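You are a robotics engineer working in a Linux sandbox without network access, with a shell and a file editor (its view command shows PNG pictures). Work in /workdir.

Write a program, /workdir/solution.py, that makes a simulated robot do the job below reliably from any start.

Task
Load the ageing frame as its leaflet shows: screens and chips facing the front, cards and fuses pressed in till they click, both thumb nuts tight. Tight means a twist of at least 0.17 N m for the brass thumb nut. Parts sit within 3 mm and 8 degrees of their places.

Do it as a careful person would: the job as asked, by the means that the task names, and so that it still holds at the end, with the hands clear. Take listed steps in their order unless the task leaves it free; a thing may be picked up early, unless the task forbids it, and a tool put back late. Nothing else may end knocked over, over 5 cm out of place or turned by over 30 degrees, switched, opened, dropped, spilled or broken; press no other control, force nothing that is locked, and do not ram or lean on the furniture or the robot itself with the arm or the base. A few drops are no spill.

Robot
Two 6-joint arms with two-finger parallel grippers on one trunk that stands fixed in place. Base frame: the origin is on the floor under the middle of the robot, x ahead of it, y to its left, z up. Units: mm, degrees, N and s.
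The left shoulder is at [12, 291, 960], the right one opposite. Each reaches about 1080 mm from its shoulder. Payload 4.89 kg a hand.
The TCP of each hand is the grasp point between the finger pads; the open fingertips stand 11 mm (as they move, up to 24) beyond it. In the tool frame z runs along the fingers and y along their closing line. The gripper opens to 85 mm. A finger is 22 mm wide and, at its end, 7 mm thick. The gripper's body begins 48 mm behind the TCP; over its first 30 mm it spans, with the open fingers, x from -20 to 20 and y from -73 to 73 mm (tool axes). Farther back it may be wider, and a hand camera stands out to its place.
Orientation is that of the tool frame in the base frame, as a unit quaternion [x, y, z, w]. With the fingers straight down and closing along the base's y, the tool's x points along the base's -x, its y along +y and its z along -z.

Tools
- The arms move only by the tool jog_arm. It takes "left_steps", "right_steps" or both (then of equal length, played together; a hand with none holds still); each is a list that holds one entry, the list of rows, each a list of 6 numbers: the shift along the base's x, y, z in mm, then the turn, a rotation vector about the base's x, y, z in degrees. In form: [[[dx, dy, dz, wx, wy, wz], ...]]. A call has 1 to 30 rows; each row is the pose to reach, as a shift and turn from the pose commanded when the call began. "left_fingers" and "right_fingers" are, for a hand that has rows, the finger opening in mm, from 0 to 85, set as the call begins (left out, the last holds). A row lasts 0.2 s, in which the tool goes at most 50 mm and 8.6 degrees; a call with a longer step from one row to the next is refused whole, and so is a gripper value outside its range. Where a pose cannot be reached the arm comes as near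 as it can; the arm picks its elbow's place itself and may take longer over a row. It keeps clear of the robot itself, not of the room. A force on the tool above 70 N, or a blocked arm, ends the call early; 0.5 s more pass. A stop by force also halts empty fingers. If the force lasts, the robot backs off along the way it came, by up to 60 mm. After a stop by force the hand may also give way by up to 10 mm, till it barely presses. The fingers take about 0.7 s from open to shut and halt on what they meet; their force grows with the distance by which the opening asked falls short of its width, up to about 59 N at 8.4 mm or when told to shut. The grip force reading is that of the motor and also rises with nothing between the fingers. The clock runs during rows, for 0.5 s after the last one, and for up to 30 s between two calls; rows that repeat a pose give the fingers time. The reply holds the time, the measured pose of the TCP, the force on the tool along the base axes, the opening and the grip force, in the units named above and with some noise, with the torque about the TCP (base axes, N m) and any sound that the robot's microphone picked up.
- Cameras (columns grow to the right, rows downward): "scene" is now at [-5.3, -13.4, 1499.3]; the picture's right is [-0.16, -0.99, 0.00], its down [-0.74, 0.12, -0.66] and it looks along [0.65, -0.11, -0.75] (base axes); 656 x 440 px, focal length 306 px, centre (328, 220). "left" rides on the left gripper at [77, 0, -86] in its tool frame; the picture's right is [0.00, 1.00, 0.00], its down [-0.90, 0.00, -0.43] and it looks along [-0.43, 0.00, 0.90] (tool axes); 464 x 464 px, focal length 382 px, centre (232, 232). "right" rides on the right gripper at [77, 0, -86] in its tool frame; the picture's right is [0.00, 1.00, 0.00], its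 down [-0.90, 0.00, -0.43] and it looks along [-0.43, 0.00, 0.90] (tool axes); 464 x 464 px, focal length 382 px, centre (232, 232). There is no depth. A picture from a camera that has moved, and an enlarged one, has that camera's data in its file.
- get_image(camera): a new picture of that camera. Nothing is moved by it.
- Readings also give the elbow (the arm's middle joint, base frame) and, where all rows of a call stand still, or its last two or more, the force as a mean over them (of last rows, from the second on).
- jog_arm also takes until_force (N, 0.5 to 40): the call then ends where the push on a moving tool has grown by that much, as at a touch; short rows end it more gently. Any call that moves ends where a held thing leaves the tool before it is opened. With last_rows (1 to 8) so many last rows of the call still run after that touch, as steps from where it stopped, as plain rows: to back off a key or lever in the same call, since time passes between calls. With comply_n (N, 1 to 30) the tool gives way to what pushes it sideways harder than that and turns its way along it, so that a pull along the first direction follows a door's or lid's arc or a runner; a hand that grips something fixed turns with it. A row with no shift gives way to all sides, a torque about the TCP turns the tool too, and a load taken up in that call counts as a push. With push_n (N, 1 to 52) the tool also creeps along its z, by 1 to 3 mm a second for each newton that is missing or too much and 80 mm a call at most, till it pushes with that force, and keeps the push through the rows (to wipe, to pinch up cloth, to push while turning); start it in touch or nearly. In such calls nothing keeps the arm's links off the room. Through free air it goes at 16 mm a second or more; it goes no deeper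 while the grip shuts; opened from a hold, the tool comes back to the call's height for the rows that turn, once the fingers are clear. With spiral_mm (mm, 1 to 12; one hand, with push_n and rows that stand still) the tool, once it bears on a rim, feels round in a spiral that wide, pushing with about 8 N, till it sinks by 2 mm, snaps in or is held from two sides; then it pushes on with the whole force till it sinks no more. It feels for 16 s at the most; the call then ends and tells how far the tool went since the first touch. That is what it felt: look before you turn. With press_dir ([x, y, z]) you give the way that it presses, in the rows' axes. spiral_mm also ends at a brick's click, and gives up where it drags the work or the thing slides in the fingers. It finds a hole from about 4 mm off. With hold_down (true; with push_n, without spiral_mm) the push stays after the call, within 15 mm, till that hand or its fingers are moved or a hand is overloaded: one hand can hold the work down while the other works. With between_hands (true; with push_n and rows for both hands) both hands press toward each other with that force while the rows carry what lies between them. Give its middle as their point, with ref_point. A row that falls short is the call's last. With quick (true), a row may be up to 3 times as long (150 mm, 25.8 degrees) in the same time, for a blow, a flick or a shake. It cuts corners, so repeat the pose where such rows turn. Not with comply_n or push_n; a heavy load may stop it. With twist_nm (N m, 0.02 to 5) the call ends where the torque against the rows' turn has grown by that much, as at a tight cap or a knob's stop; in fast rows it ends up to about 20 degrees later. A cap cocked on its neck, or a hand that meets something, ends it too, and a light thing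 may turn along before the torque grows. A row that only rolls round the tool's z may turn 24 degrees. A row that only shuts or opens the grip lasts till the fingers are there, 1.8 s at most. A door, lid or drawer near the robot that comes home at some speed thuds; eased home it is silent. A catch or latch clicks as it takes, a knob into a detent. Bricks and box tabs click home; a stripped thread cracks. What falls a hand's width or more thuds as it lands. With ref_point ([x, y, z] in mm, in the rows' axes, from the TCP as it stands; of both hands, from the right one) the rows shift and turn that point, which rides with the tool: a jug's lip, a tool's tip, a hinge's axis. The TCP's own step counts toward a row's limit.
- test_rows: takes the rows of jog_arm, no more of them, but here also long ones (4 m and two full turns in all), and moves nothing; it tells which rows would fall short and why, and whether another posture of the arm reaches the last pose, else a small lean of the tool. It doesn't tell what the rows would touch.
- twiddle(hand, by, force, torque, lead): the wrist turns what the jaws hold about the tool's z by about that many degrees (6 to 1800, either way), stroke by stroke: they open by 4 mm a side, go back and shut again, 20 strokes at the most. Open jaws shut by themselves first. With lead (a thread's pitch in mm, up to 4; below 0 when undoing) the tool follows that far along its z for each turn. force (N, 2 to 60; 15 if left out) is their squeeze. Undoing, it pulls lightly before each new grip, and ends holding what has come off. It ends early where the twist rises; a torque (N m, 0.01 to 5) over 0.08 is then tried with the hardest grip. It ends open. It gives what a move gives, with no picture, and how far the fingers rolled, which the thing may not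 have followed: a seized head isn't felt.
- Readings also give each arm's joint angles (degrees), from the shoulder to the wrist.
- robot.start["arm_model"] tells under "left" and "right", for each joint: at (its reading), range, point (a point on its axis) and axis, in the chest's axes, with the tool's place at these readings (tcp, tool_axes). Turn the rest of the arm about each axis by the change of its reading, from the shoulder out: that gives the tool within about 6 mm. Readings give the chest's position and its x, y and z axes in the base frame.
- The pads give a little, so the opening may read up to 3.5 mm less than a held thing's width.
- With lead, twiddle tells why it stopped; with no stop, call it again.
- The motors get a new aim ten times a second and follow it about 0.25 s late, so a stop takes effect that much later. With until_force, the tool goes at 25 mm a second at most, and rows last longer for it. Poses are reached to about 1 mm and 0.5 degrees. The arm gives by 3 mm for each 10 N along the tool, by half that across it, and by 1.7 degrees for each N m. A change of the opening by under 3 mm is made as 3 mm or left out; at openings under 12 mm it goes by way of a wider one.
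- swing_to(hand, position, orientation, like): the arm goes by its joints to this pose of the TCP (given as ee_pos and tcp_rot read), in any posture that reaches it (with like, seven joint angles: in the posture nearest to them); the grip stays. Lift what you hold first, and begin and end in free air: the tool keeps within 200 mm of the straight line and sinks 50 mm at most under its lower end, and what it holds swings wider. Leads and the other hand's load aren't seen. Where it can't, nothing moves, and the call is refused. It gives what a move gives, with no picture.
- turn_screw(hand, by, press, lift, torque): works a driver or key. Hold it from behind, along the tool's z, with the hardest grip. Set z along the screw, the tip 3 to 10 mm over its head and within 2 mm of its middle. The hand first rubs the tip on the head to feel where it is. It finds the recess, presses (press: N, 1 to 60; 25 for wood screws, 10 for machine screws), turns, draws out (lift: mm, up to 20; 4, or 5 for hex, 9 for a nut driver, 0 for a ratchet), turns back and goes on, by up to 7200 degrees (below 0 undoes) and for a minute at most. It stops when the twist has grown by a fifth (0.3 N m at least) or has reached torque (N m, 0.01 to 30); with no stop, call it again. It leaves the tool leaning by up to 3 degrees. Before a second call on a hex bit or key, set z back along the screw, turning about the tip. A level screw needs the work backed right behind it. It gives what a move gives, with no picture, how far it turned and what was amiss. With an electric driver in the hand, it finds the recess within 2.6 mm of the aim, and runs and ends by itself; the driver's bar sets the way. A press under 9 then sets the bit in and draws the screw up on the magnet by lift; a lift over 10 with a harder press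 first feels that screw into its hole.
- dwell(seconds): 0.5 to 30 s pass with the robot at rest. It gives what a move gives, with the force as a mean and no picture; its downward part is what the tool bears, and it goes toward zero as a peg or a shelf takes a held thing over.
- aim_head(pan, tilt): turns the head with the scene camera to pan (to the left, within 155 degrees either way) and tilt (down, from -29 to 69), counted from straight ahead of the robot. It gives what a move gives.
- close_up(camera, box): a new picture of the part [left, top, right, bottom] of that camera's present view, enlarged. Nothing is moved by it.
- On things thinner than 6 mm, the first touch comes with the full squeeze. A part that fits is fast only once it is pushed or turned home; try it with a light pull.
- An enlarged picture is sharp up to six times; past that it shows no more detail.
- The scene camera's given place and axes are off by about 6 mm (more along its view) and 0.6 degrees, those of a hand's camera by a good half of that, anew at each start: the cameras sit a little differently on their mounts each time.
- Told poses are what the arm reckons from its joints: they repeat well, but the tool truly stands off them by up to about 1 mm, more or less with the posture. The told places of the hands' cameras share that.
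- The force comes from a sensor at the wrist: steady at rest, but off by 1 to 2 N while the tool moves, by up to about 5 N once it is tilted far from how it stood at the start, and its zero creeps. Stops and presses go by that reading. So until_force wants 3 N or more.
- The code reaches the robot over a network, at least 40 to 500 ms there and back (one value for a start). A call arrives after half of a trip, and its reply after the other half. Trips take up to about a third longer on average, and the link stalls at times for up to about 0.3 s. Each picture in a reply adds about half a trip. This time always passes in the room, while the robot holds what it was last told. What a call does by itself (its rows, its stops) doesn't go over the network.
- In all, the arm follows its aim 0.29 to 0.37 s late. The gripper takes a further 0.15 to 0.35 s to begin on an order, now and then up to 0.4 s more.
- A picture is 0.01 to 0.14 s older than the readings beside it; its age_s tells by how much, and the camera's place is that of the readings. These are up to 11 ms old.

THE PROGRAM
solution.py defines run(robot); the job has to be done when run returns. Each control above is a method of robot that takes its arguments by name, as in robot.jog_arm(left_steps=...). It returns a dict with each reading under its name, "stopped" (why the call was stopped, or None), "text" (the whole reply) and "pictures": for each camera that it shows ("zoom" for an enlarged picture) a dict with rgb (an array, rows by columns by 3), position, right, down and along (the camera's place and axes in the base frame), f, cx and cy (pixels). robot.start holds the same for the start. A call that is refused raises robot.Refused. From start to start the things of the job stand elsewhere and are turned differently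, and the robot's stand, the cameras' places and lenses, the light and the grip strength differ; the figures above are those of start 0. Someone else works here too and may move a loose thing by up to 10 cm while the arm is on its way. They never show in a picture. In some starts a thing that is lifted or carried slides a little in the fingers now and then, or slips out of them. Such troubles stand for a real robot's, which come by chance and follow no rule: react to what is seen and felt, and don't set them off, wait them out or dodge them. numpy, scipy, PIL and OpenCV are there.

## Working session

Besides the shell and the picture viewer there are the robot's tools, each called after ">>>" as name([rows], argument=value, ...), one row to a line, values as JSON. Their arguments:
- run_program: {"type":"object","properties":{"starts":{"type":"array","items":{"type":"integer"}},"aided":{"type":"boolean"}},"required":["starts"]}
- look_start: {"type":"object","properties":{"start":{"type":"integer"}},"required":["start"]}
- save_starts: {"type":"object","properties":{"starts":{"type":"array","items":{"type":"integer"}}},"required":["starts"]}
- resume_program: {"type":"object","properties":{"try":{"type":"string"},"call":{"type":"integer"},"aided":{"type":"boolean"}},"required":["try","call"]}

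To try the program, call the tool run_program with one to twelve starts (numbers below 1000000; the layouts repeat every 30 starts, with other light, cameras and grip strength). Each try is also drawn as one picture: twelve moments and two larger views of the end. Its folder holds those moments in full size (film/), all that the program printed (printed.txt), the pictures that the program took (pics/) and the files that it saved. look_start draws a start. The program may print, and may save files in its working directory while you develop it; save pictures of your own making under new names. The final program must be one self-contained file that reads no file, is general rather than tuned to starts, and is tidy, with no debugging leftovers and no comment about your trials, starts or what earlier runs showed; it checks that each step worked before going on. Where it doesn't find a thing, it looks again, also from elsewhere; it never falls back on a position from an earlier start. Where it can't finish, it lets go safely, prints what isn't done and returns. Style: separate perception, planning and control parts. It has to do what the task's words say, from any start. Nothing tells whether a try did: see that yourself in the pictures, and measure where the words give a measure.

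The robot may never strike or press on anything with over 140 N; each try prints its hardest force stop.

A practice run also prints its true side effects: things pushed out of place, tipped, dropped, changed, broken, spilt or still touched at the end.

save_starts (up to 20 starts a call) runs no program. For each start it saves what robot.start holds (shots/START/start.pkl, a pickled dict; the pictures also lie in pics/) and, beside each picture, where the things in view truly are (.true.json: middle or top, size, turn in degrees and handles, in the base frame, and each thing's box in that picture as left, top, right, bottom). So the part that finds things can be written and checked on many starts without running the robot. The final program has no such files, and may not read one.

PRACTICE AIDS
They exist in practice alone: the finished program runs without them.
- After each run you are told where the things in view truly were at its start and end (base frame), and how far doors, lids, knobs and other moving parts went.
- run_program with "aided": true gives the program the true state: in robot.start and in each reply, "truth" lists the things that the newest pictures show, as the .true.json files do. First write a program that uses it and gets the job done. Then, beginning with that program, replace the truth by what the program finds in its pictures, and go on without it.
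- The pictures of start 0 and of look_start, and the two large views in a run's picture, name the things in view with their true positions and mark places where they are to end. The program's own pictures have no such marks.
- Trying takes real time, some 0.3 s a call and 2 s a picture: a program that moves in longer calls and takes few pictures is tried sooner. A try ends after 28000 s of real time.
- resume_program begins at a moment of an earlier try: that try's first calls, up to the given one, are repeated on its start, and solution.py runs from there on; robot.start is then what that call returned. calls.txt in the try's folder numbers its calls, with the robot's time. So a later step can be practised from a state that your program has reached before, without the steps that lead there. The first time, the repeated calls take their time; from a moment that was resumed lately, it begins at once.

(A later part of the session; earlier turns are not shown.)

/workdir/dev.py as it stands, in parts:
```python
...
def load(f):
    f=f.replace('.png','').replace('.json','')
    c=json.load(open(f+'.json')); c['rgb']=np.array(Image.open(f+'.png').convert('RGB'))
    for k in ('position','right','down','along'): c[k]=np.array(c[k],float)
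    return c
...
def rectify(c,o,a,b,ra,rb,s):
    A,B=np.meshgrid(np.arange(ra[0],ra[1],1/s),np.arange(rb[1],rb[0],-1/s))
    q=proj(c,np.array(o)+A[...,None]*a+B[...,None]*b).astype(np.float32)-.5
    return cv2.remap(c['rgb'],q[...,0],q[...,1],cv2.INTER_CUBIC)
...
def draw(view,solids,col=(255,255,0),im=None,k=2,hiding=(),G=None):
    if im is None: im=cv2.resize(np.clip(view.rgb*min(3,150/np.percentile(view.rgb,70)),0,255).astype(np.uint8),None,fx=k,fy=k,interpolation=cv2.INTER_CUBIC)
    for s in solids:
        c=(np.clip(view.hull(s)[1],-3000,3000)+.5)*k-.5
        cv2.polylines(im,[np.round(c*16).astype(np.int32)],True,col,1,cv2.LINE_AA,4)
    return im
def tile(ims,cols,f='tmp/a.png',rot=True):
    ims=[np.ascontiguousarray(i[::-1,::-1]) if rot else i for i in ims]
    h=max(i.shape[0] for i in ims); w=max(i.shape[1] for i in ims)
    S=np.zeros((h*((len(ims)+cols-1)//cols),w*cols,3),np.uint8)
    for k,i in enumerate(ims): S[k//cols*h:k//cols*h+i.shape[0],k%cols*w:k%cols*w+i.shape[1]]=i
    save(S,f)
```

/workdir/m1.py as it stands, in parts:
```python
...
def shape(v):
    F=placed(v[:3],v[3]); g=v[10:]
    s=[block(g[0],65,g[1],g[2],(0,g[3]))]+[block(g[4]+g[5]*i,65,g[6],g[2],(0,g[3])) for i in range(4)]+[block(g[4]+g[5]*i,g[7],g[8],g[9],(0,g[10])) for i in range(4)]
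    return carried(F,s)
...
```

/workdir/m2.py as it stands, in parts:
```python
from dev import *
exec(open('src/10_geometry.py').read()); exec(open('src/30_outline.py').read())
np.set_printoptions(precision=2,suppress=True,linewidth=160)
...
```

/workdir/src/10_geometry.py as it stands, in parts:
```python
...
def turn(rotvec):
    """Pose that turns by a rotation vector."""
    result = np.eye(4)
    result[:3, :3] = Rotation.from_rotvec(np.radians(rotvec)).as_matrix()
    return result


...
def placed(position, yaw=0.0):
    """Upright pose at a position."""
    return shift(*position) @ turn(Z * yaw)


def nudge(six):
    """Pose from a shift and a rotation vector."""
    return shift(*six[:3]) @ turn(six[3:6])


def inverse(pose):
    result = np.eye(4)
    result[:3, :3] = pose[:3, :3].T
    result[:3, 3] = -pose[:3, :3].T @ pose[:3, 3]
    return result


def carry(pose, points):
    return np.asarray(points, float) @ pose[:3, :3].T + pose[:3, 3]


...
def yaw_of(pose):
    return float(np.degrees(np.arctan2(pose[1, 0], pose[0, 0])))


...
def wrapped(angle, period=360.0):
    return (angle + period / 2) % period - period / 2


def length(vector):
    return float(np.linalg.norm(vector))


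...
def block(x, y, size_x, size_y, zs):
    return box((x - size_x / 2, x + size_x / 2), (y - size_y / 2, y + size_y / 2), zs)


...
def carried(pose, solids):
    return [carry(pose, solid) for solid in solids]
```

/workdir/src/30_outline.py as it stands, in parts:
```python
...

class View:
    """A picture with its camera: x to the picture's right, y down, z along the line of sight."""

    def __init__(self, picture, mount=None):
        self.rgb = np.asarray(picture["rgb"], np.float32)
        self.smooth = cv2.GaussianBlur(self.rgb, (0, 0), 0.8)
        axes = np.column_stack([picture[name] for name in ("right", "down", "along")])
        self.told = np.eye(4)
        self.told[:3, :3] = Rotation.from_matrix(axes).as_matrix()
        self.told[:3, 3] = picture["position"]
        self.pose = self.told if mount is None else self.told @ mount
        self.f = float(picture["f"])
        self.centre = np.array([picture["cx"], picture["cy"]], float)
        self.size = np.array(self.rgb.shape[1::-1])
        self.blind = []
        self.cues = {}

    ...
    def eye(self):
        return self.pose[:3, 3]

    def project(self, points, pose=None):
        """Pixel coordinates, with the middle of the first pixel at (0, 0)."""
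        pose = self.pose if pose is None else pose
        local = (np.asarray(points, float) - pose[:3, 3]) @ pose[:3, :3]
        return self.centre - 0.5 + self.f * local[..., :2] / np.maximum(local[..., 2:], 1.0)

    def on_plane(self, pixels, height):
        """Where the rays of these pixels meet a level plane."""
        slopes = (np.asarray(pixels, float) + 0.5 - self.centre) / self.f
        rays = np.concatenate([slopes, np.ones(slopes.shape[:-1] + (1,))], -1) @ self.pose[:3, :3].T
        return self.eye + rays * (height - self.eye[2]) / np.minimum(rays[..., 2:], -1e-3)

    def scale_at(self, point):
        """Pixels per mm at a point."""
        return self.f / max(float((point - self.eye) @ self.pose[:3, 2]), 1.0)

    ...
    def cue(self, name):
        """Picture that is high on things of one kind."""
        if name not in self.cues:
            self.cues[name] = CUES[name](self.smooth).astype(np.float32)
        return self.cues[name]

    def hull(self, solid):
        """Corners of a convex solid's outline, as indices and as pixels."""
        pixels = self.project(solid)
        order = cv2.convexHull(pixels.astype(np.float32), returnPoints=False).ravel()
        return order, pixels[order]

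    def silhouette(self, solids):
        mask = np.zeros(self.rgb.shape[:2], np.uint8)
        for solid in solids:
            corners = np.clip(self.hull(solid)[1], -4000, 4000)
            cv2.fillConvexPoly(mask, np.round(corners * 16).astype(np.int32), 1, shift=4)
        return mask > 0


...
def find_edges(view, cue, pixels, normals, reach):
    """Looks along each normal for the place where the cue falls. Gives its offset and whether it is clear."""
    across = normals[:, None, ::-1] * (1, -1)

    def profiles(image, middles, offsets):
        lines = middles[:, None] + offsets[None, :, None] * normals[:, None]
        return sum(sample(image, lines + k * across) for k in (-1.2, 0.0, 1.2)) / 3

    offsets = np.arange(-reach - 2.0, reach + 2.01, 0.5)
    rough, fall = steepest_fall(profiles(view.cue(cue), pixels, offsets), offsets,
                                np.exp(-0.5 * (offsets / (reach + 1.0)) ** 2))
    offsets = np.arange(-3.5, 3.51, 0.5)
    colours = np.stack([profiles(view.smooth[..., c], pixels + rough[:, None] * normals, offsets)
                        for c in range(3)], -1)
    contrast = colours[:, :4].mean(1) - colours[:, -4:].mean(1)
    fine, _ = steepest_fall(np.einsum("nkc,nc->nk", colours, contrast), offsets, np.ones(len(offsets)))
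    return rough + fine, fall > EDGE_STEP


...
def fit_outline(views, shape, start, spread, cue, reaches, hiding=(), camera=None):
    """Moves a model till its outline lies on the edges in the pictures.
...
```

```bash
cd /workdir; python3 - <<'EOF'
s=open('src/30_outline.py').read()
a=s.index('class View:')
s=s[:a]+'''HUES = {"red": (0.0, 11.0), "brown": (21.0, 9.5), "brass": (41.0, 9.0),
        "green": (134.0, 30.0), "blue": (-138.0, 22.0), "purple": (-85.0, 26.0)}
EDGE_STEP = 0.15


def white_balanced(rgb):
    """Scales the colour channels so that the greyish parts of the picture are grey."""
    pixels = rgb[::4, ::4].reshape(-1, 3)
    level, gain = pixels.mean(1), np.ones(3, np.float32)
    for limit in (0.25, 0.12):
        greyish = (np.ptp(pixels * gain, axis=1) < limit * (level + 10)) & (level > 40) & (level < 235)
        if greyish.sum() > 100:
            gain = pixels[greyish].mean() / pixels[greyish].mean(0)
    return rgb * gain


def cue_image(rgb, name):
    """Picture that is high on things of one colour, or on light or dark things."""
    if name in ("light", "dark"):
        return np.log(rgb.mean(2) + 10) * (1 if name == "light" else -1)
    red, green, blue = np.moveaxis(rgb, 2, 0)
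    a, b = red - (green + blue) / 2, 0.866 * (green - blue)
    hue, width = HUES[name]
    strength = np.clip((np.hypot(a, b) / (rgb.max(2) + 8) - 0.08) / 0.27, 0, 1)
    return strength * np.exp(-(wrapped(np.degrees(np.arctan2(b, a)) - hue) / width) ** 4)


'''+s[a:]
s=s.replace('''        self.rgb = np.asarray(picture["rgb"], np.float32)
        self.smooth = cv2.GaussianBlur(self.rgb, (0, 0), 0.8)
''','''        self.rgb = white_balanced(cv2.GaussianBlur(np.asarray(picture["rgb"], np.float32), (0, 0), 0.8))
''').replace('view.smooth','view.rgb').replace('''        """Picture that is high on things of one kind."""
''','').replace('CUES[name](self.smooth)','cue_image(self.rgb, name)')
open('src/30_outline.py','w').write(s)
EOF
cat > src/40_finding.py <<'EOF'
def find_frame(view, centre, radius, yaws, cell=3.0):
    """Rough pose of the frame: matches its white top and black sockets in the view from above."""
    def cells(half):
        return np.arange(-half, half + 0.1, cell)

    xs, ys = np.meshgrid(cells(FRAME_HALF[0] + 12), cells(FRAME_HALF[1] + 12))
    template = np.where((abs(xs) < FRAME_HALF[0]) & (abs(ys) < FRAME_HALF[1]), 0.0, -0.7)
    for socket in SOCKETS:
        low, high = socket.min(0), socket.max(0)
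        template[(xs > low[0]) & (xs < high[0]) & (ys > low[1]) & (ys < high[1])] = -1.5
    template = cv2.GaussianBlur(template.astype(np.float32), (0, 0), 1.0)
    xs, ys = np.meshgrid(cells(FRAME_HALF[0] + 12 + radius), cells(FRAME_HALF[1] + 12 + radius))
    grid = np.stack([xs, ys, np.full(xs.shape, 2.0)], -1)
    best_score, best_pose = -1.0, None
    for yaw in yaws:
        pose = placed(centre, yaw)
        pixels = view.project(carry(pose, grid)).astype(np.float32)
        above = cv2.remap(view.cue("light"), pixels, None, cv2.INTER_LINEAR, borderMode=cv2.BORDER_REPLICATE)
        _, score, _, (column, row) = cv2.minMaxLoc(cv2.matchTemplate(above, template, cv2.TM_CCOEFF_NORMED))
        if score > best_score:
            best_score, best_pose = score, pose @ shift(column * cell - radius, row * cell - radius)
    return best_pose, best_score


def calibrate_on_frame(views, frame, frame_spread, mount_spread, hiding=()):
    """Fits the frame's pose and the error of a camera's told place to the sockets' outlines."""
    def frame_at(values):
        return frame @ placed(values[:3], values[3])

    spread = np.r_[frame_spread, [mount_spread[0]] * 3, [mount_spread[1]] * 3]
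    fit = fit_outline(views, lambda values: carried(frame_at(values), SOCKETS), np.zeros(10), spread, "dark",
                      (7, 5, 4, 3, 2, 1, 1), hiding, lambda values, view: view.told @ nudge(values[4:]))
    return frame_at(fit.values), nudge(fit.values[4:]), fit


def match_part(view, kind, evidence, anchor, stances, bench):
    """Best place for a part round a pixel. evidence is 1 on its colour, -1 off it and 0 where hidden."""
    best_score, best_pose = -1.0, None
    for stance in stances:
        rise = carry(stance, kind.middle)[2]
        spot = view.on_plane(anchor, bench.height + rise)
        spot = view.on_plane(anchor, bench.support(spot) + rise)
        pose = shift(*(spot - carry(stance, kind.middle))) @ stance
        outlines = [view.hull(solid)[1] for solid in carried(pose, kind.coloured)]
        low, high = np.concatenate(outlines).min(0), np.concatenate(outlines).max(0)
        coarse = max(1, int(length(high - low) / 70))
        border = max(2, int(2.5 * view.scale_at(spot) / coarse))
        corner = np.floor(low / coarse).astype(int) - border
        body = np.zeros(np.ceil(high / coarse).astype(int)[::-1] + border + 1 - corner[::-1], np.uint8)
        for outline in outlines:
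            cv2.fillConvexPoly(body, np.round(((outline + 0.5) / coarse - 0.5 - corner) * 16).astype(np.int32), 1,
                               shift=4)
        ring = cv2.dilate(body, np.ones((2 * border + 1,) * 2, np.uint8)) - body
        template = (body / max(body.sum(), 1) - 0.4 * ring / max(ring.sum(), 1)).astype(np.float32)
        slack = int(0.6 * max(body.shape))
        to_window = np.array([[1 / coarse, 0, 0.5 / coarse - 0.5 - corner[0] + slack],
                              [0, 1 / coarse, 0.5 / coarse - 0.5 - corner[1] + slack]])
        window = cv2.warpAffine(evidence, to_window, (body.shape[1] + 2 * slack, body.shape[0] + 2 * slack))
        _, score, _, peak = cv2.minMaxLoc(cv2.matchTemplate(window, template, cv2.TM_CCORR))
        if score / 1.4 > best_score:
            found = view.on_plane(anchor + (np.array(peak) - slack) * coarse, spot[2])
            best_score, best_pose = score / 1.4, shift(*(found - spot)) @ pose
    return best_pose, best_score


def find_parts(view, kind, bench, ignore=()):
    """Rough poses of the parts of one kind in a picture, with how well each matches."""
    hidden = view.silhouette(view.blind + list(ignore))
    colour = (view.cue(kind.cue) > 0.5) & ~hidden
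    evidence = np.where(hidden, 0, np.where(colour, 1, -1)).astype(np.float32)
    untried, found = colour.copy(), []
    sides = np.sort(np.ptp(np.concatenate(kind.coloured), axis=0))
    for _ in range(30):
        labels, count = ndimage.label(untried)
        if not count:
            break
        blob = labels == 1 + np.argmax(np.bincount(labels.ravel())[1:])
        pixels = np.argwhere(blob)[:, ::-1]
        anchor = pixels[np.argmin(np.linalg.norm(pixels - pixels.mean(0), axis=1))].astype(float)
        spot = view.on_plane(anchor, bench.height + kind.middle[2])
        area = len(pixels) / view.scale_at(spot) ** 2
        if area < 0.2 * sides[2] * max(min(sides[1], 20), 8) * (0.3 if kind is DISPLAY else 1):
            break
        pose, score = None, 0.0
        if bench.is_work_area(spot) and area < 12 * sides[2] * sides[1]:
            pose, score = match_part(view, kind, evidence, anchor, bench.stances(kind, spot), bench)
        if score > 0.5:
            found.append((pose, score))
            body = view.silhouette(carried(pose, kind.coloured))
            evidence[body] = -0.2
            body = ndimage.binary_dilation(body, iterations=2)
            untried &= ~(body if (body & blob).any() else blob)
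        else:
            untried &= ~blob
    return found


def refine_part(views, kind, pose, spread, hiding=(), reaches=(5, 3, 2, 1, 1)):
    """Exact pose of a part. spread is the doubt about its shift and turn along its own axes."""
    pivot = shift(*kind.middle)

    def pose_at(values):
        return pose @ pivot @ nudge(values) @ inverse(pivot)

    fit = fit_outline(views, lambda values: carried(pose_at(values), kind.coloured), np.zeros(6), spread,
                      kind.cue, reaches, list(hiding) + (carried(pose, kind.plain) if kind is CRADLE else []))
    return pose_at(fit.values), fit


class Thing:
    """One part, where it was last seen."""

    def __init__(self, kind, pose):
        self.kind, self.pose, self.fitted = kind, pose, False

    @property
    def middle(self):
        return carry(self.pose, self.kind.middle)

    def solids(self):
        return carried(self.pose, self.kind.bulk)


class Bench:
    """What is known of the bench: the frame, the racks that are screwed down beside it, and the parts."""

    RACKS = ((FUSE_RACK, 200.6, -87.6), (CARD_RACK, 213.5, 86.4), (DISPLAY_RACK, -239.9, -87.0))
    AREA = ((-520, 330), (-260, 440))
    LEAFLETS = [box((-235, 640), (205 + 0.55 * z, 470), (z - FRAME_HEIGHT, z + 25 - FRAME_HEIGHT))
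                for z in range(0, 300, 25)]

    def __init__(self, frame):
        self.frame = frame
        self.things = []

    @property
    def height(self):
        return self.frame[2, 3] - FRAME_HEIGHT

    def local(self, point):
        return carry(inverse(self.frame), point)

    def at(self, x, y, z=0.0):
        return self.frame @ shift(x, y, z)

    def racks(self):
        return [solid for rack, x, y in self.RACKS for solid in carried(self.at(x, y, -FRAME_HEIGHT), rack)]

    def fixtures(self):
        top = block(0, 0, 3000, 3000, (-FRAME_HEIGHT - 40, -FRAME_HEIGHT))
        return carried(self.frame, [top, FRAME_BODY] + SOCKETS + STUDS + PEGS + self.LEAFLETS) + self.racks()

    def obstacles(self, but=()):
        return self.fixtures() + [solid for thing in self.things if thing not in but for solid in thing.solids()]

    def is_work_area(self, point):
        x, y, _ = self.local(point)
        (left, right), (front, back) = self.AREA
        return left < x < right and front < y < back and not (x > -195 and y > 215)

    def rack_under(self, point):
        x, y, _ = self.local(point)
        for rack, rack_x, rack_y in self.RACKS:
            if np.all(np.abs((x - rack_x, y - rack_y)) < rack[0].max(0)[:2]):
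                return rack
        return None

    def support(self, point):
        """Height of the surface under a point."""
        if np.all(np.abs(self.local(point)[:2]) < FRAME_HALF):
            return self.frame[2, 3]
        return self.height + (RACK_FLOOR if self.rack_under(point) else 0.0)

    def stances(self, kind, point):
        """Ways in which a part may rest at a point, as poses with the origin on the supporting surface."""
        square = turn(Z * yaw_of(self.frame))
        if kind in (PATTERN_CARD, DRIVER_CARD, DISPLAY):
            return [square]
        if kind is NUT:
            return [np.eye(4)]
        step = {BAR: 2.0, CRADLE: 6.0, FUSE: 12.0}[kind]
        spins = [square @ turn(Z * yaw) for yaw in np.arange(0, kind.period, step)]
        if kind is FUSE:
            lying = [spin @ shift(z=2.5) @ turn(X * 90.0) for spin in spins]
            return lying + ([square @ shift(z=1.0)] if self.rack_under(point) is FUSE_RACK else [])
        return spins

    def loose(self, kind):
        return [thing for thing in self.things if thing.kind is kind and not thing.fitted]

    def update(self, view, kinds=KINDS):
        """Takes in what a picture shows of the loose parts."""
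        for kind in kinds:
            others = [solid for thing in self.things if thing.fitted for solid in thing.solids()]
            if kind is DISPLAY:
                others += [solid for thing in self.loose(BAR) for solid in thing.solids()]
            for pose, _ in find_parts(view, kind, self, others):
                seen = Thing(kind, pose)
                known = [thing for thing in self.loose(kind) if length(thing.middle - seen.middle) < 16]
                if not known:
                    self.things.append(seen)
EOF
cat > build.py <<'EOF'
import glob,sys
def source(): return '\n\n'.join(open(f).read() for f in sorted(glob.glob('/workdir/src/*.py')))
if __name__=='__main__':
    s=source()
    for extra in sys.argv[1:]: s+='\n\n'+open(extra).read()
    open('/workdir/solution.py','w').write(s); compile(s,'solution.py','exec'); print(len(s.splitlines()),'lines')
EOF
cat > m6.py <<'EOF'
from dev import *
import build,time,pickle
exec(build.source())
np.set_printoptions(precision=1,suppress=True,linewidth=160)
ims=[]
for i in range(22):
    v=View(load(f'shots/{i}/pics/000_scene')); t=time.time()
    F,sc=find_frame(v,(700,-150,768),420,range(0,360,5))
    F,sc=find_frame(v,F[:3,3],15,yaw_of(F)+np.arange(-5,5.1,1))
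    d=[x for x in json.load(open(f'shots/{i}/pics/000_scene.true.json'))['things'] if 'display' in x['name']][0]['centre']
    true=np.array([683.6,-185.1,768])+np.array(d)-[423,-120,774]
    print(i,F[:3,3]-true,round(yaw_of(F)),round(sc,2),round(time.time()-t,1))
    ra,rb=(-560,560),(-300,520)
    c=load(f'shots/{i}/pics/000_scene')
    if i<12: ims.append(grid(rectify(c,F[:3,3]-Z*28,U,V,ra,rb,.42),ra,rb,.42,100,100))
tile(ims,4,rot=False)
EOF
python3 m6.py
```

```text
0 [-4.8 18.1  0. ] -45 0.86 1.2
1 [-3.8 -2.   0. ] -45 0.81 1.1
2 [-2.7  9.6  0. ] -45 0.85 1.0
3 [-15.4  11.8   0. ] -45 0.85 1.1
4 [-1.7 -7.3  0. ] -45 0.83 1.3
5 [ -8.1 -10.6   0. ] -45 0.84 1.2
6 [-11.2  -4.1   0. ] -45 0.88 1.3
7 [ 7.9 -2.   0. ] -45 0.86 1.3
8 [ 6.9 -7.3  0. ] -45 0.8 1.2
9 [-11.2  -3.1   0. ] -44 0.86 1.3
10 [-8.  10.7  0. ] -45 0.87 1.2
11 [3.7 0.  0. ] -45 0.86 1.2
12 [-2.7 -1.   0. ] -44 0.89 1.3
13 [11.1  0.1  0. ] -45 0.84 1.3
14 [ 7.9 -5.2  0. ] -45 0.84 1.2
15 [ 3.6 -6.3  0. ] -45 0.88 1.2
16 [-10.1   5.5   0. ] -45 0.84 1.2
17 [-13.3   3.3   0. ] -45 0.88 1.2
18 [-8.   9.6  0. ] -44 0.89 1.2
19 [11.1  5.5  0. ] -46 0.84 1.3
20 [-11.2   0.1   0. ] -44 0.89 1.2
21 [-13.2   8.6   0. ] -45 0.84 1.2
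```

View /workdir/tmp/a.png

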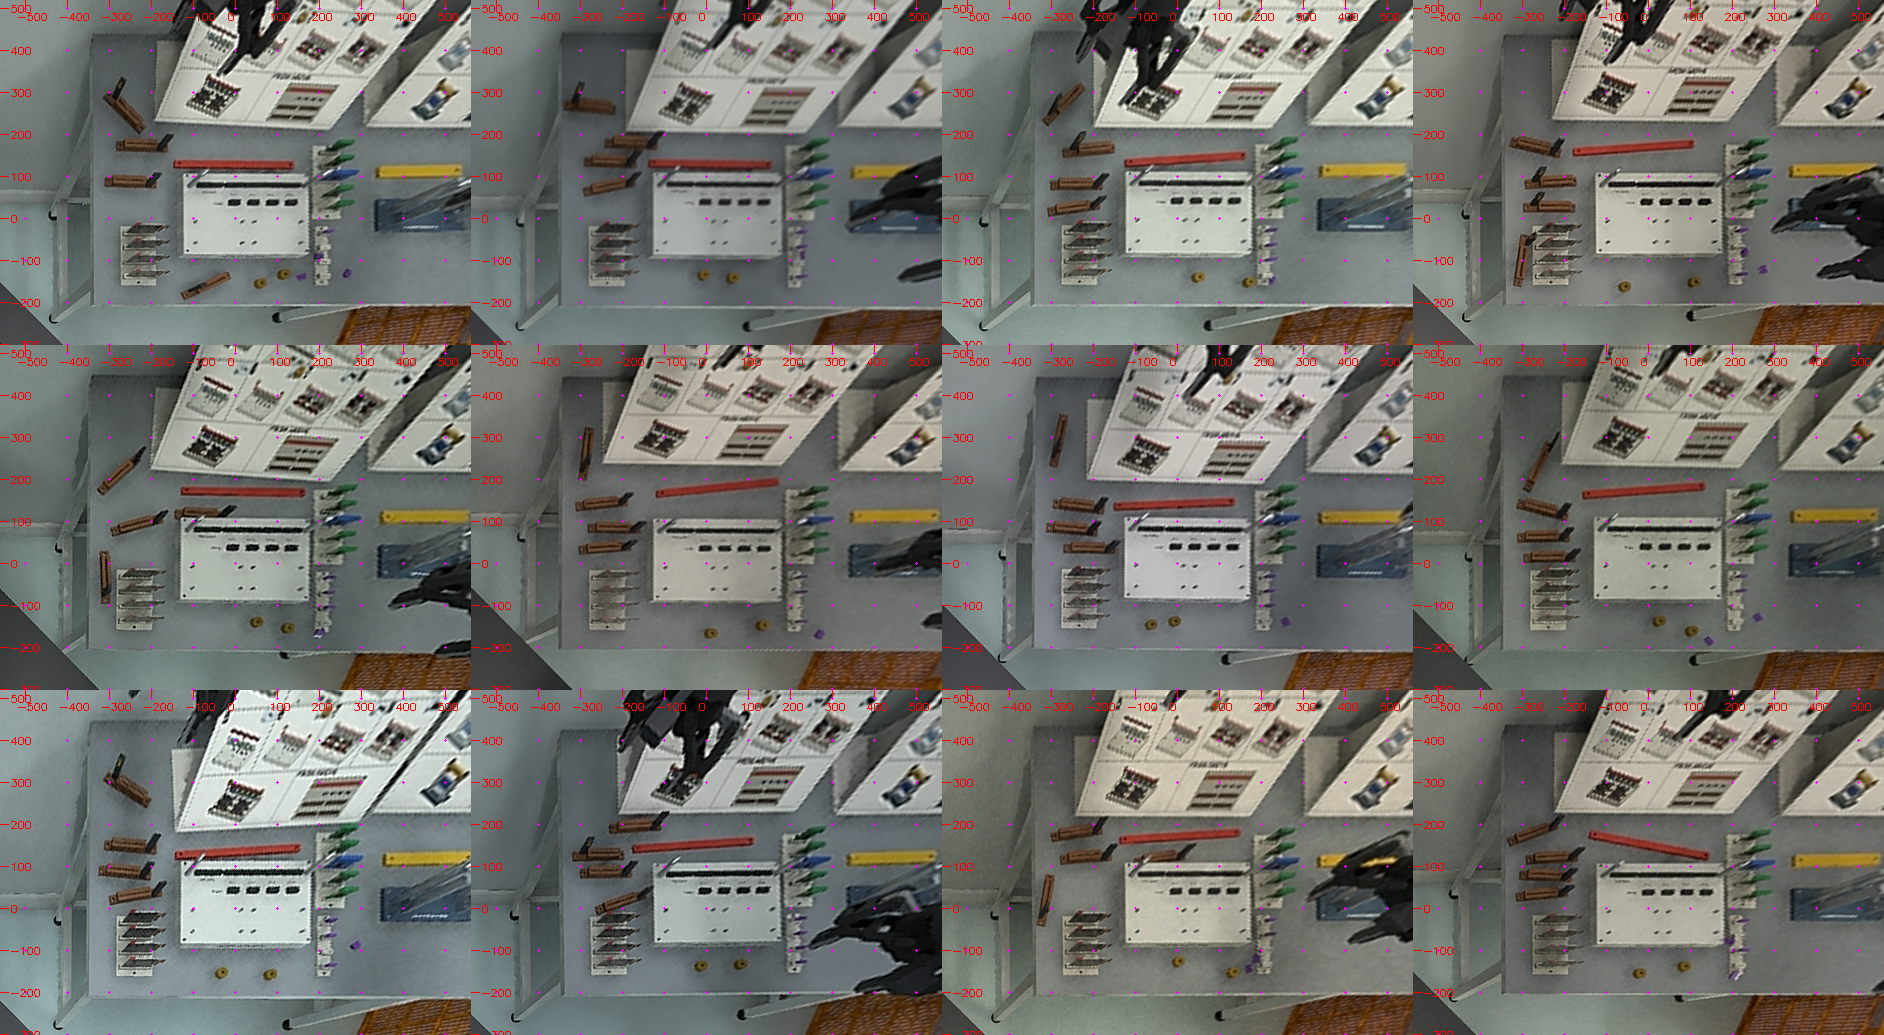

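```bash
cd /workdir
python3 - <<'EOF'
from dev import *
import build
exec(build.source())
np.set_printoptions(precision=1,suppress=True,linewidth=160)
M=nudge([2.17,.28,3.24,.23,.07,.02]); F=placed([683.27,-187.19,767.6],-44.95)@shift(-1.25,1.7,0)
v=View(load('runs/009_start0/pics/035_zoom'),M)
# corners in the picture (turned by 180 in the sheet)
for x,y in [(1431-1392,1299-928),(1822-1392,1315-928)]:
    print(carry(inverse(F),v.on_plane(np.array([463-x,463-y]),740)))
sh=lambda g:carried(F@placed([g[0],g[1],-27.6],g[2])@turn(X*-g[3]),[block(0,0,g[4],1,(0,g[5]))])
s=View(load('runs/003_start0/pics/003_zoom'))
sv=View(load('runs/003_start0/pics/009_zoom'))
f0,sc=find_frame(sv,F[:3,3],30,[-45]); print(sc,f0[:3,3])
_,m,fit=calibrate_on_frame([sv],f0,[10,10,.1,1],(.01,.01)); print(fit.support,fit.misfit,_[:3,3])
d=_[:3,3]-F[:3,3]; s.pose=shift(*-d)@s.told
r=fit_outline([v,s],sh,[0,222,-3,25,410,290],[9,9,3,9,9,20],'light',(25,15,8,5,3,2)); print(r.values,r.support)
EOF
```

```text
[-203.7  236.6  -27.6]
[220.8 218.3 -27.6]
0.8310727477073669 [ 679.3 -168.1  767.6]
0.9244186046511628 0.10880143903300564 [ 680.1 -170.5  767.6]
[ 10.6 225.1  -2.4  27.8 418.2 302.3] 0.44583333333333336
```

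```bash
cd /workdir; ls; cat build.py; wc -l src/*.py
```

```text
build.py
dev.py
lib0.py
m1.py
m2.py
m3.py
m4.py
m5.py
m6.py
pics
rsheet.py
runs
sheet.py
shots
solution.py
src
start0
tmp
import glob,sys
def source(): return '\n\n'.join(open(f).read() for f in sorted(glob.glob('/workdir/src/*.py')))
if __name__=='__main__':
    s=source()
    for extra in sys.argv[1:]: s+='\n\n'+open(extra).read()
    open('/workdir/solution.py','w').write(s); compile(s,'solution.py','exec'); print(len(s.splitlines()),'lines')
  101 src/10_geometry.py
   88 src/20_kit.py
  213 src/30_outline.py
  201 src/40_finding.py
   88 src/50_kinematics.py
  691 total
```

```bash
cd /workdir; cat src/10_geometry.py src/20_kit.py
```

```text
"""Loads the ageing frame as its leaflet shows: cards, fuses, clamp bar, thumb nuts, cradles, displays.

Parts of this file: geometry, the kit's dimensions, perception, planning, control, and the job's steps.
Units are mm, degrees and N. A pose is a 4 x 4 matrix.
"""
import itertools

import cv2
import numpy as np
from scipy import ndimage
from scipy.optimize import least_squares
from scipy.spatial.transform import Rotation

# ======================================================================================================
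# Geometry
# ======================================================================================================

X, Y, Z = np.eye(3)


def turn(rotvec):
    """Pose that turns by a rotation vector."""
    result = np.eye(4)
    result[:3, :3] = Rotation.from_rotvec(np.radians(rotvec)).as_matrix()
    return result


def shift(x=0.0, y=0.0, z=0.0):
    result = np.eye(4)
    result[:3, 3] = x, y, z
    return result


def placed(position, yaw=0.0):
    """Upright pose at a position."""
    return shift(*position) @ turn(Z * yaw)


def nudge(six):
    """Pose from a shift and a rotation vector."""
    return shift(*six[:3]) @ turn(six[3:6])


def inverse(pose):
    result = np.eye(4)
    result[:3, :3] = pose[:3, :3].T
    result[:3, 3] = -pose[:3, :3].T @ pose[:3, 3]
    return result


def carry(pose, points):
    return np.asarray(points, float) @ pose[:3, :3].T + pose[:3, 3]


def rotvec_of(pose):
    return np.degrees(Rotation.from_matrix(pose[:3, :3]).as_rotvec())


def step_between(start, end):
    """Shift and rotation vector, in the base's axes, that lead from one pose to another."""
    return np.r_[end[:3, 3] - start[:3, 3], rotvec_of(end @ inverse(start))]


def stepped(pose, step):
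    """The pose after a shift and a turn about its own origin, both in the base's axes."""
    result = turn(step[3:6]) @ pose
    result[:3, 3] = pose[:3, 3] + step[:3]
    return result


def yaw_of(pose):
    return float(np.degrees(np.arctan2(pose[1, 0], pose[0, 0])))


def tilt_of(pose):
    return float(np.degrees(np.arccos(np.clip(pose[2, 2], -1, 1))))


def wrapped(angle, period=360.0):
    return (angle + period / 2) % period - period / 2


def length(vector):
    return float(np.linalg.norm(vector))


def box(xs, ys, zs):
    return np.array(list(itertools.product(xs, ys, zs)), float)


def block(x, y, size_x, size_y, zs):
    return box((x - size_x / 2, x + size_x / 2), (y - size_y / 2, y + size_y / 2), zs)


def cylinder(x, y, radius, zs, corners=24):
    angles = np.arange(corners) * 2 * np.pi / corners
    return np.array([(x + radius * np.cos(a), y + radius * np.sin(a), z) for z in zs for a in angles])


def carried(pose, solids):
    return [carry(pose, solid) for solid in solids]
# ======================================================================================================
# The kit and the gripper
# ======================================================================================================
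# A part's origin is the middle of its underside as it stands in the frame: x to the right, y to the back.
# The frame's origin is the middle of its top face.

BENCH_HEIGHT = 740.0
FRAME_HEIGHT = 28.0
FRAME_HALF = (146.0, 93.0)
CARD_ROW, FUSE_ROW = 63.3, 23.2
PATTERN_COLUMN = -87.75
CHANNEL_COLUMNS = (-31.8, 12.2, 56.2, 100.2)
SOCKET_HEIGHT = 7.7
STUD_COLUMNS = (-133.0, 133.0)
STUD_SHOULDER, STUD_TOP = 42.0, 61.0
CRADLE_PLACES = ((68.0, -21.0), (-68.0, -21.0), (68.0, -69.0), (-68.0, -69.0))
PEG_OFFSET, PEG_HEIGHT = 54.0, 8.0
CRADLE_SLOT_X, CRADLE_SLOT_FLOOR, CRADLE_TOP = -8.0, 5.0, 16.0
RACK_FLOOR = 4.0

SOCKETS = ([block(PATTERN_COLUMN, CARD_ROW, 59.6, 9.0, (0, SOCKET_HEIGHT))]
           + [block(x, CARD_ROW, 41.4, 9.0, (0, SOCKET_HEIGHT)) for x in CHANNEL_COLUMNS]
           + [block(x, FUSE_ROW, 24.0, 11.5, (0, SOCKET_HEIGHT)) for x in CHANNEL_COLUMNS])
STUDS = ([block(x, CARD_ROW, 12, 12, (0, STUD_SHOULDER)) for x in STUD_COLUMNS]
         + [block(x, CARD_ROW, 6, 6, (0, STUD_TOP)) for x in STUD_COLUMNS])
PEGS = [block(x + side * PEG_OFFSET, y, 6, 6, (0, PEG_HEIGHT)) for x, y in CRADLE_PLACES for side in (-1, 1)]
FRAME_BODY = block(0, 0, 2 * FRAME_HALF[0], 2 * FRAME_HALF[1], (-FRAME_HEIGHT, 0))

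FUSE_RACK = [block(0, 0, 30, 140, (0, RACK_FLOOR))] + [block(0, y, 26, 13, (0, 11.5)) for y in (-51, -17, 17, 51)]
CARD_RACK = [block(0, 0, 64, 172, (0, RACK_FLOOR))] + [block(0, 34 * k, 42 if k else 60, 9, (0, 12))
                                                      for k in range(-2, 3)]
DISPLAY_RACK = [block(0, 0, 80, 136, (0, RACK_FLOOR))] + [block(0, y, 76, 10, (0, 14)) for y in (-51, -17, 17, 51)]


class Kind:
    """A kind of part. coloured: its solids that show the cue's colour; plain: its other solids."""

    def __init__(self, name, cue, count, coloured, plain=(), bulk=None, period=360.0):
        self.name, self.cue, self.count, self.period = name, cue, count, period
        self.coloured, self.plain = list(coloured), list(plain)
        self.bulk = bulk or self.coloured + self.plain
        corners = np.concatenate(self.coloured)
        self.middle = (corners.min(0) + corners.max(0)) / 2
        self.height = float(np.concatenate(self.bulk)[:, 2].max())


def card_solids(width):
    return [block(0, 0, width, 8, (34, 44)), block(0, 0, width, 2, (0, 34))]


PATTERN_CARD = Kind("blue pattern card", "blue", 1, card_solids(52.0), period=180.0)
DRIVER_CARD = Kind("green driver card", "green", 4, card_solids(34.0), period=180.0)
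FUSE = Kind("fuse", "purple", 4, [block(0, 0, 19, 5, (7, 19))],
            [block(x, 0, 5.2, 0.8, (0, 7)) for x in (-4.6, 4.6)], period=180.0)
BAR = Kind("clamp bar", "red", 1, [block(0, 0, 286, 16, (0, 8))], period=180.0)
NUT = Kind("thumb nut", "brass", 2, [cylinder(0, 0, 11.9, (4, 14), 14)], bulk=[block(0, 0, 22, 22, (0, 14))],
           period=360.0 / 14)
CRADLE = Kind("cradle", "brown", 4, [block(0, 0, 122, 20, (0, 5)), box((-46, 30), (-10, 10), (4, CRADLE_TOP))],
              [box((33, 47), (-10, -2.5), (5, 52))])
DISPLAY = Kind("display", "red", 4, [box((-32.8, -20.7), (-1.3, -1.1), (48, 60))],
               [block(0, 0, 65.6, 2.3, (0, 48.5)), box((32.8, 50.5), (-1, 1), (14, 43))])
KINDS = (PATTERN_CARD, DRIVER_CARD, FUSE, BAR, NUT, CRADLE, DISPLAY)

FINGERS_DOWN = turn(Y * 180.0)
CAMERA_ON_TOOL = shift(77.0, 0, -86.0) @ turn(Y * -25.5) @ turn(Z * 90.0)
WIDE_OPEN = 85.0


def tip_reach(opening):
    """How far the fingertips stand beyond the TCP."""
    return float(np.interp(opening, (0, 20, 30, 40, 60, 85), (24, 24, 23.4, 22.5, 19, 11)))


def finger_solids(opening):
    tip, inner = tip_reach(opening), opening / 2
    return [box((-half, half), (side * (inner + near), side * (inner + far)), (tip - back, tip - front))
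            for side in (-1, 1)
            for half, near, far, front, back in ((11, 0, 7.5, 0, 38), (7.5, 7, 14, 5, 40), (14, 0, 31, 38, 56))]


def hand_solids(opening):
    """Boxes round the fingers, their links, the gripper's body, its camera and the wrist, in the tool's frame."""
    tip = tip_reach(opening)
    links = min(opening / 2 + 46, 76)
    return finger_solids(opening) + [
        block(0, 0, 39, 2 * links, (tip - 74, tip - 54)), block(0, 0, 39, 2 * max(links, 66), (-100, tip - 74)),
        block(0, 0, 78, 78, (-200, -82)), block(0, 0, 100, 100, (-300, -200)),
        box((-58, -30), (-20, 20), (-108, -68)), box((36, 102), (-15, 15), (-125, -82))]
```

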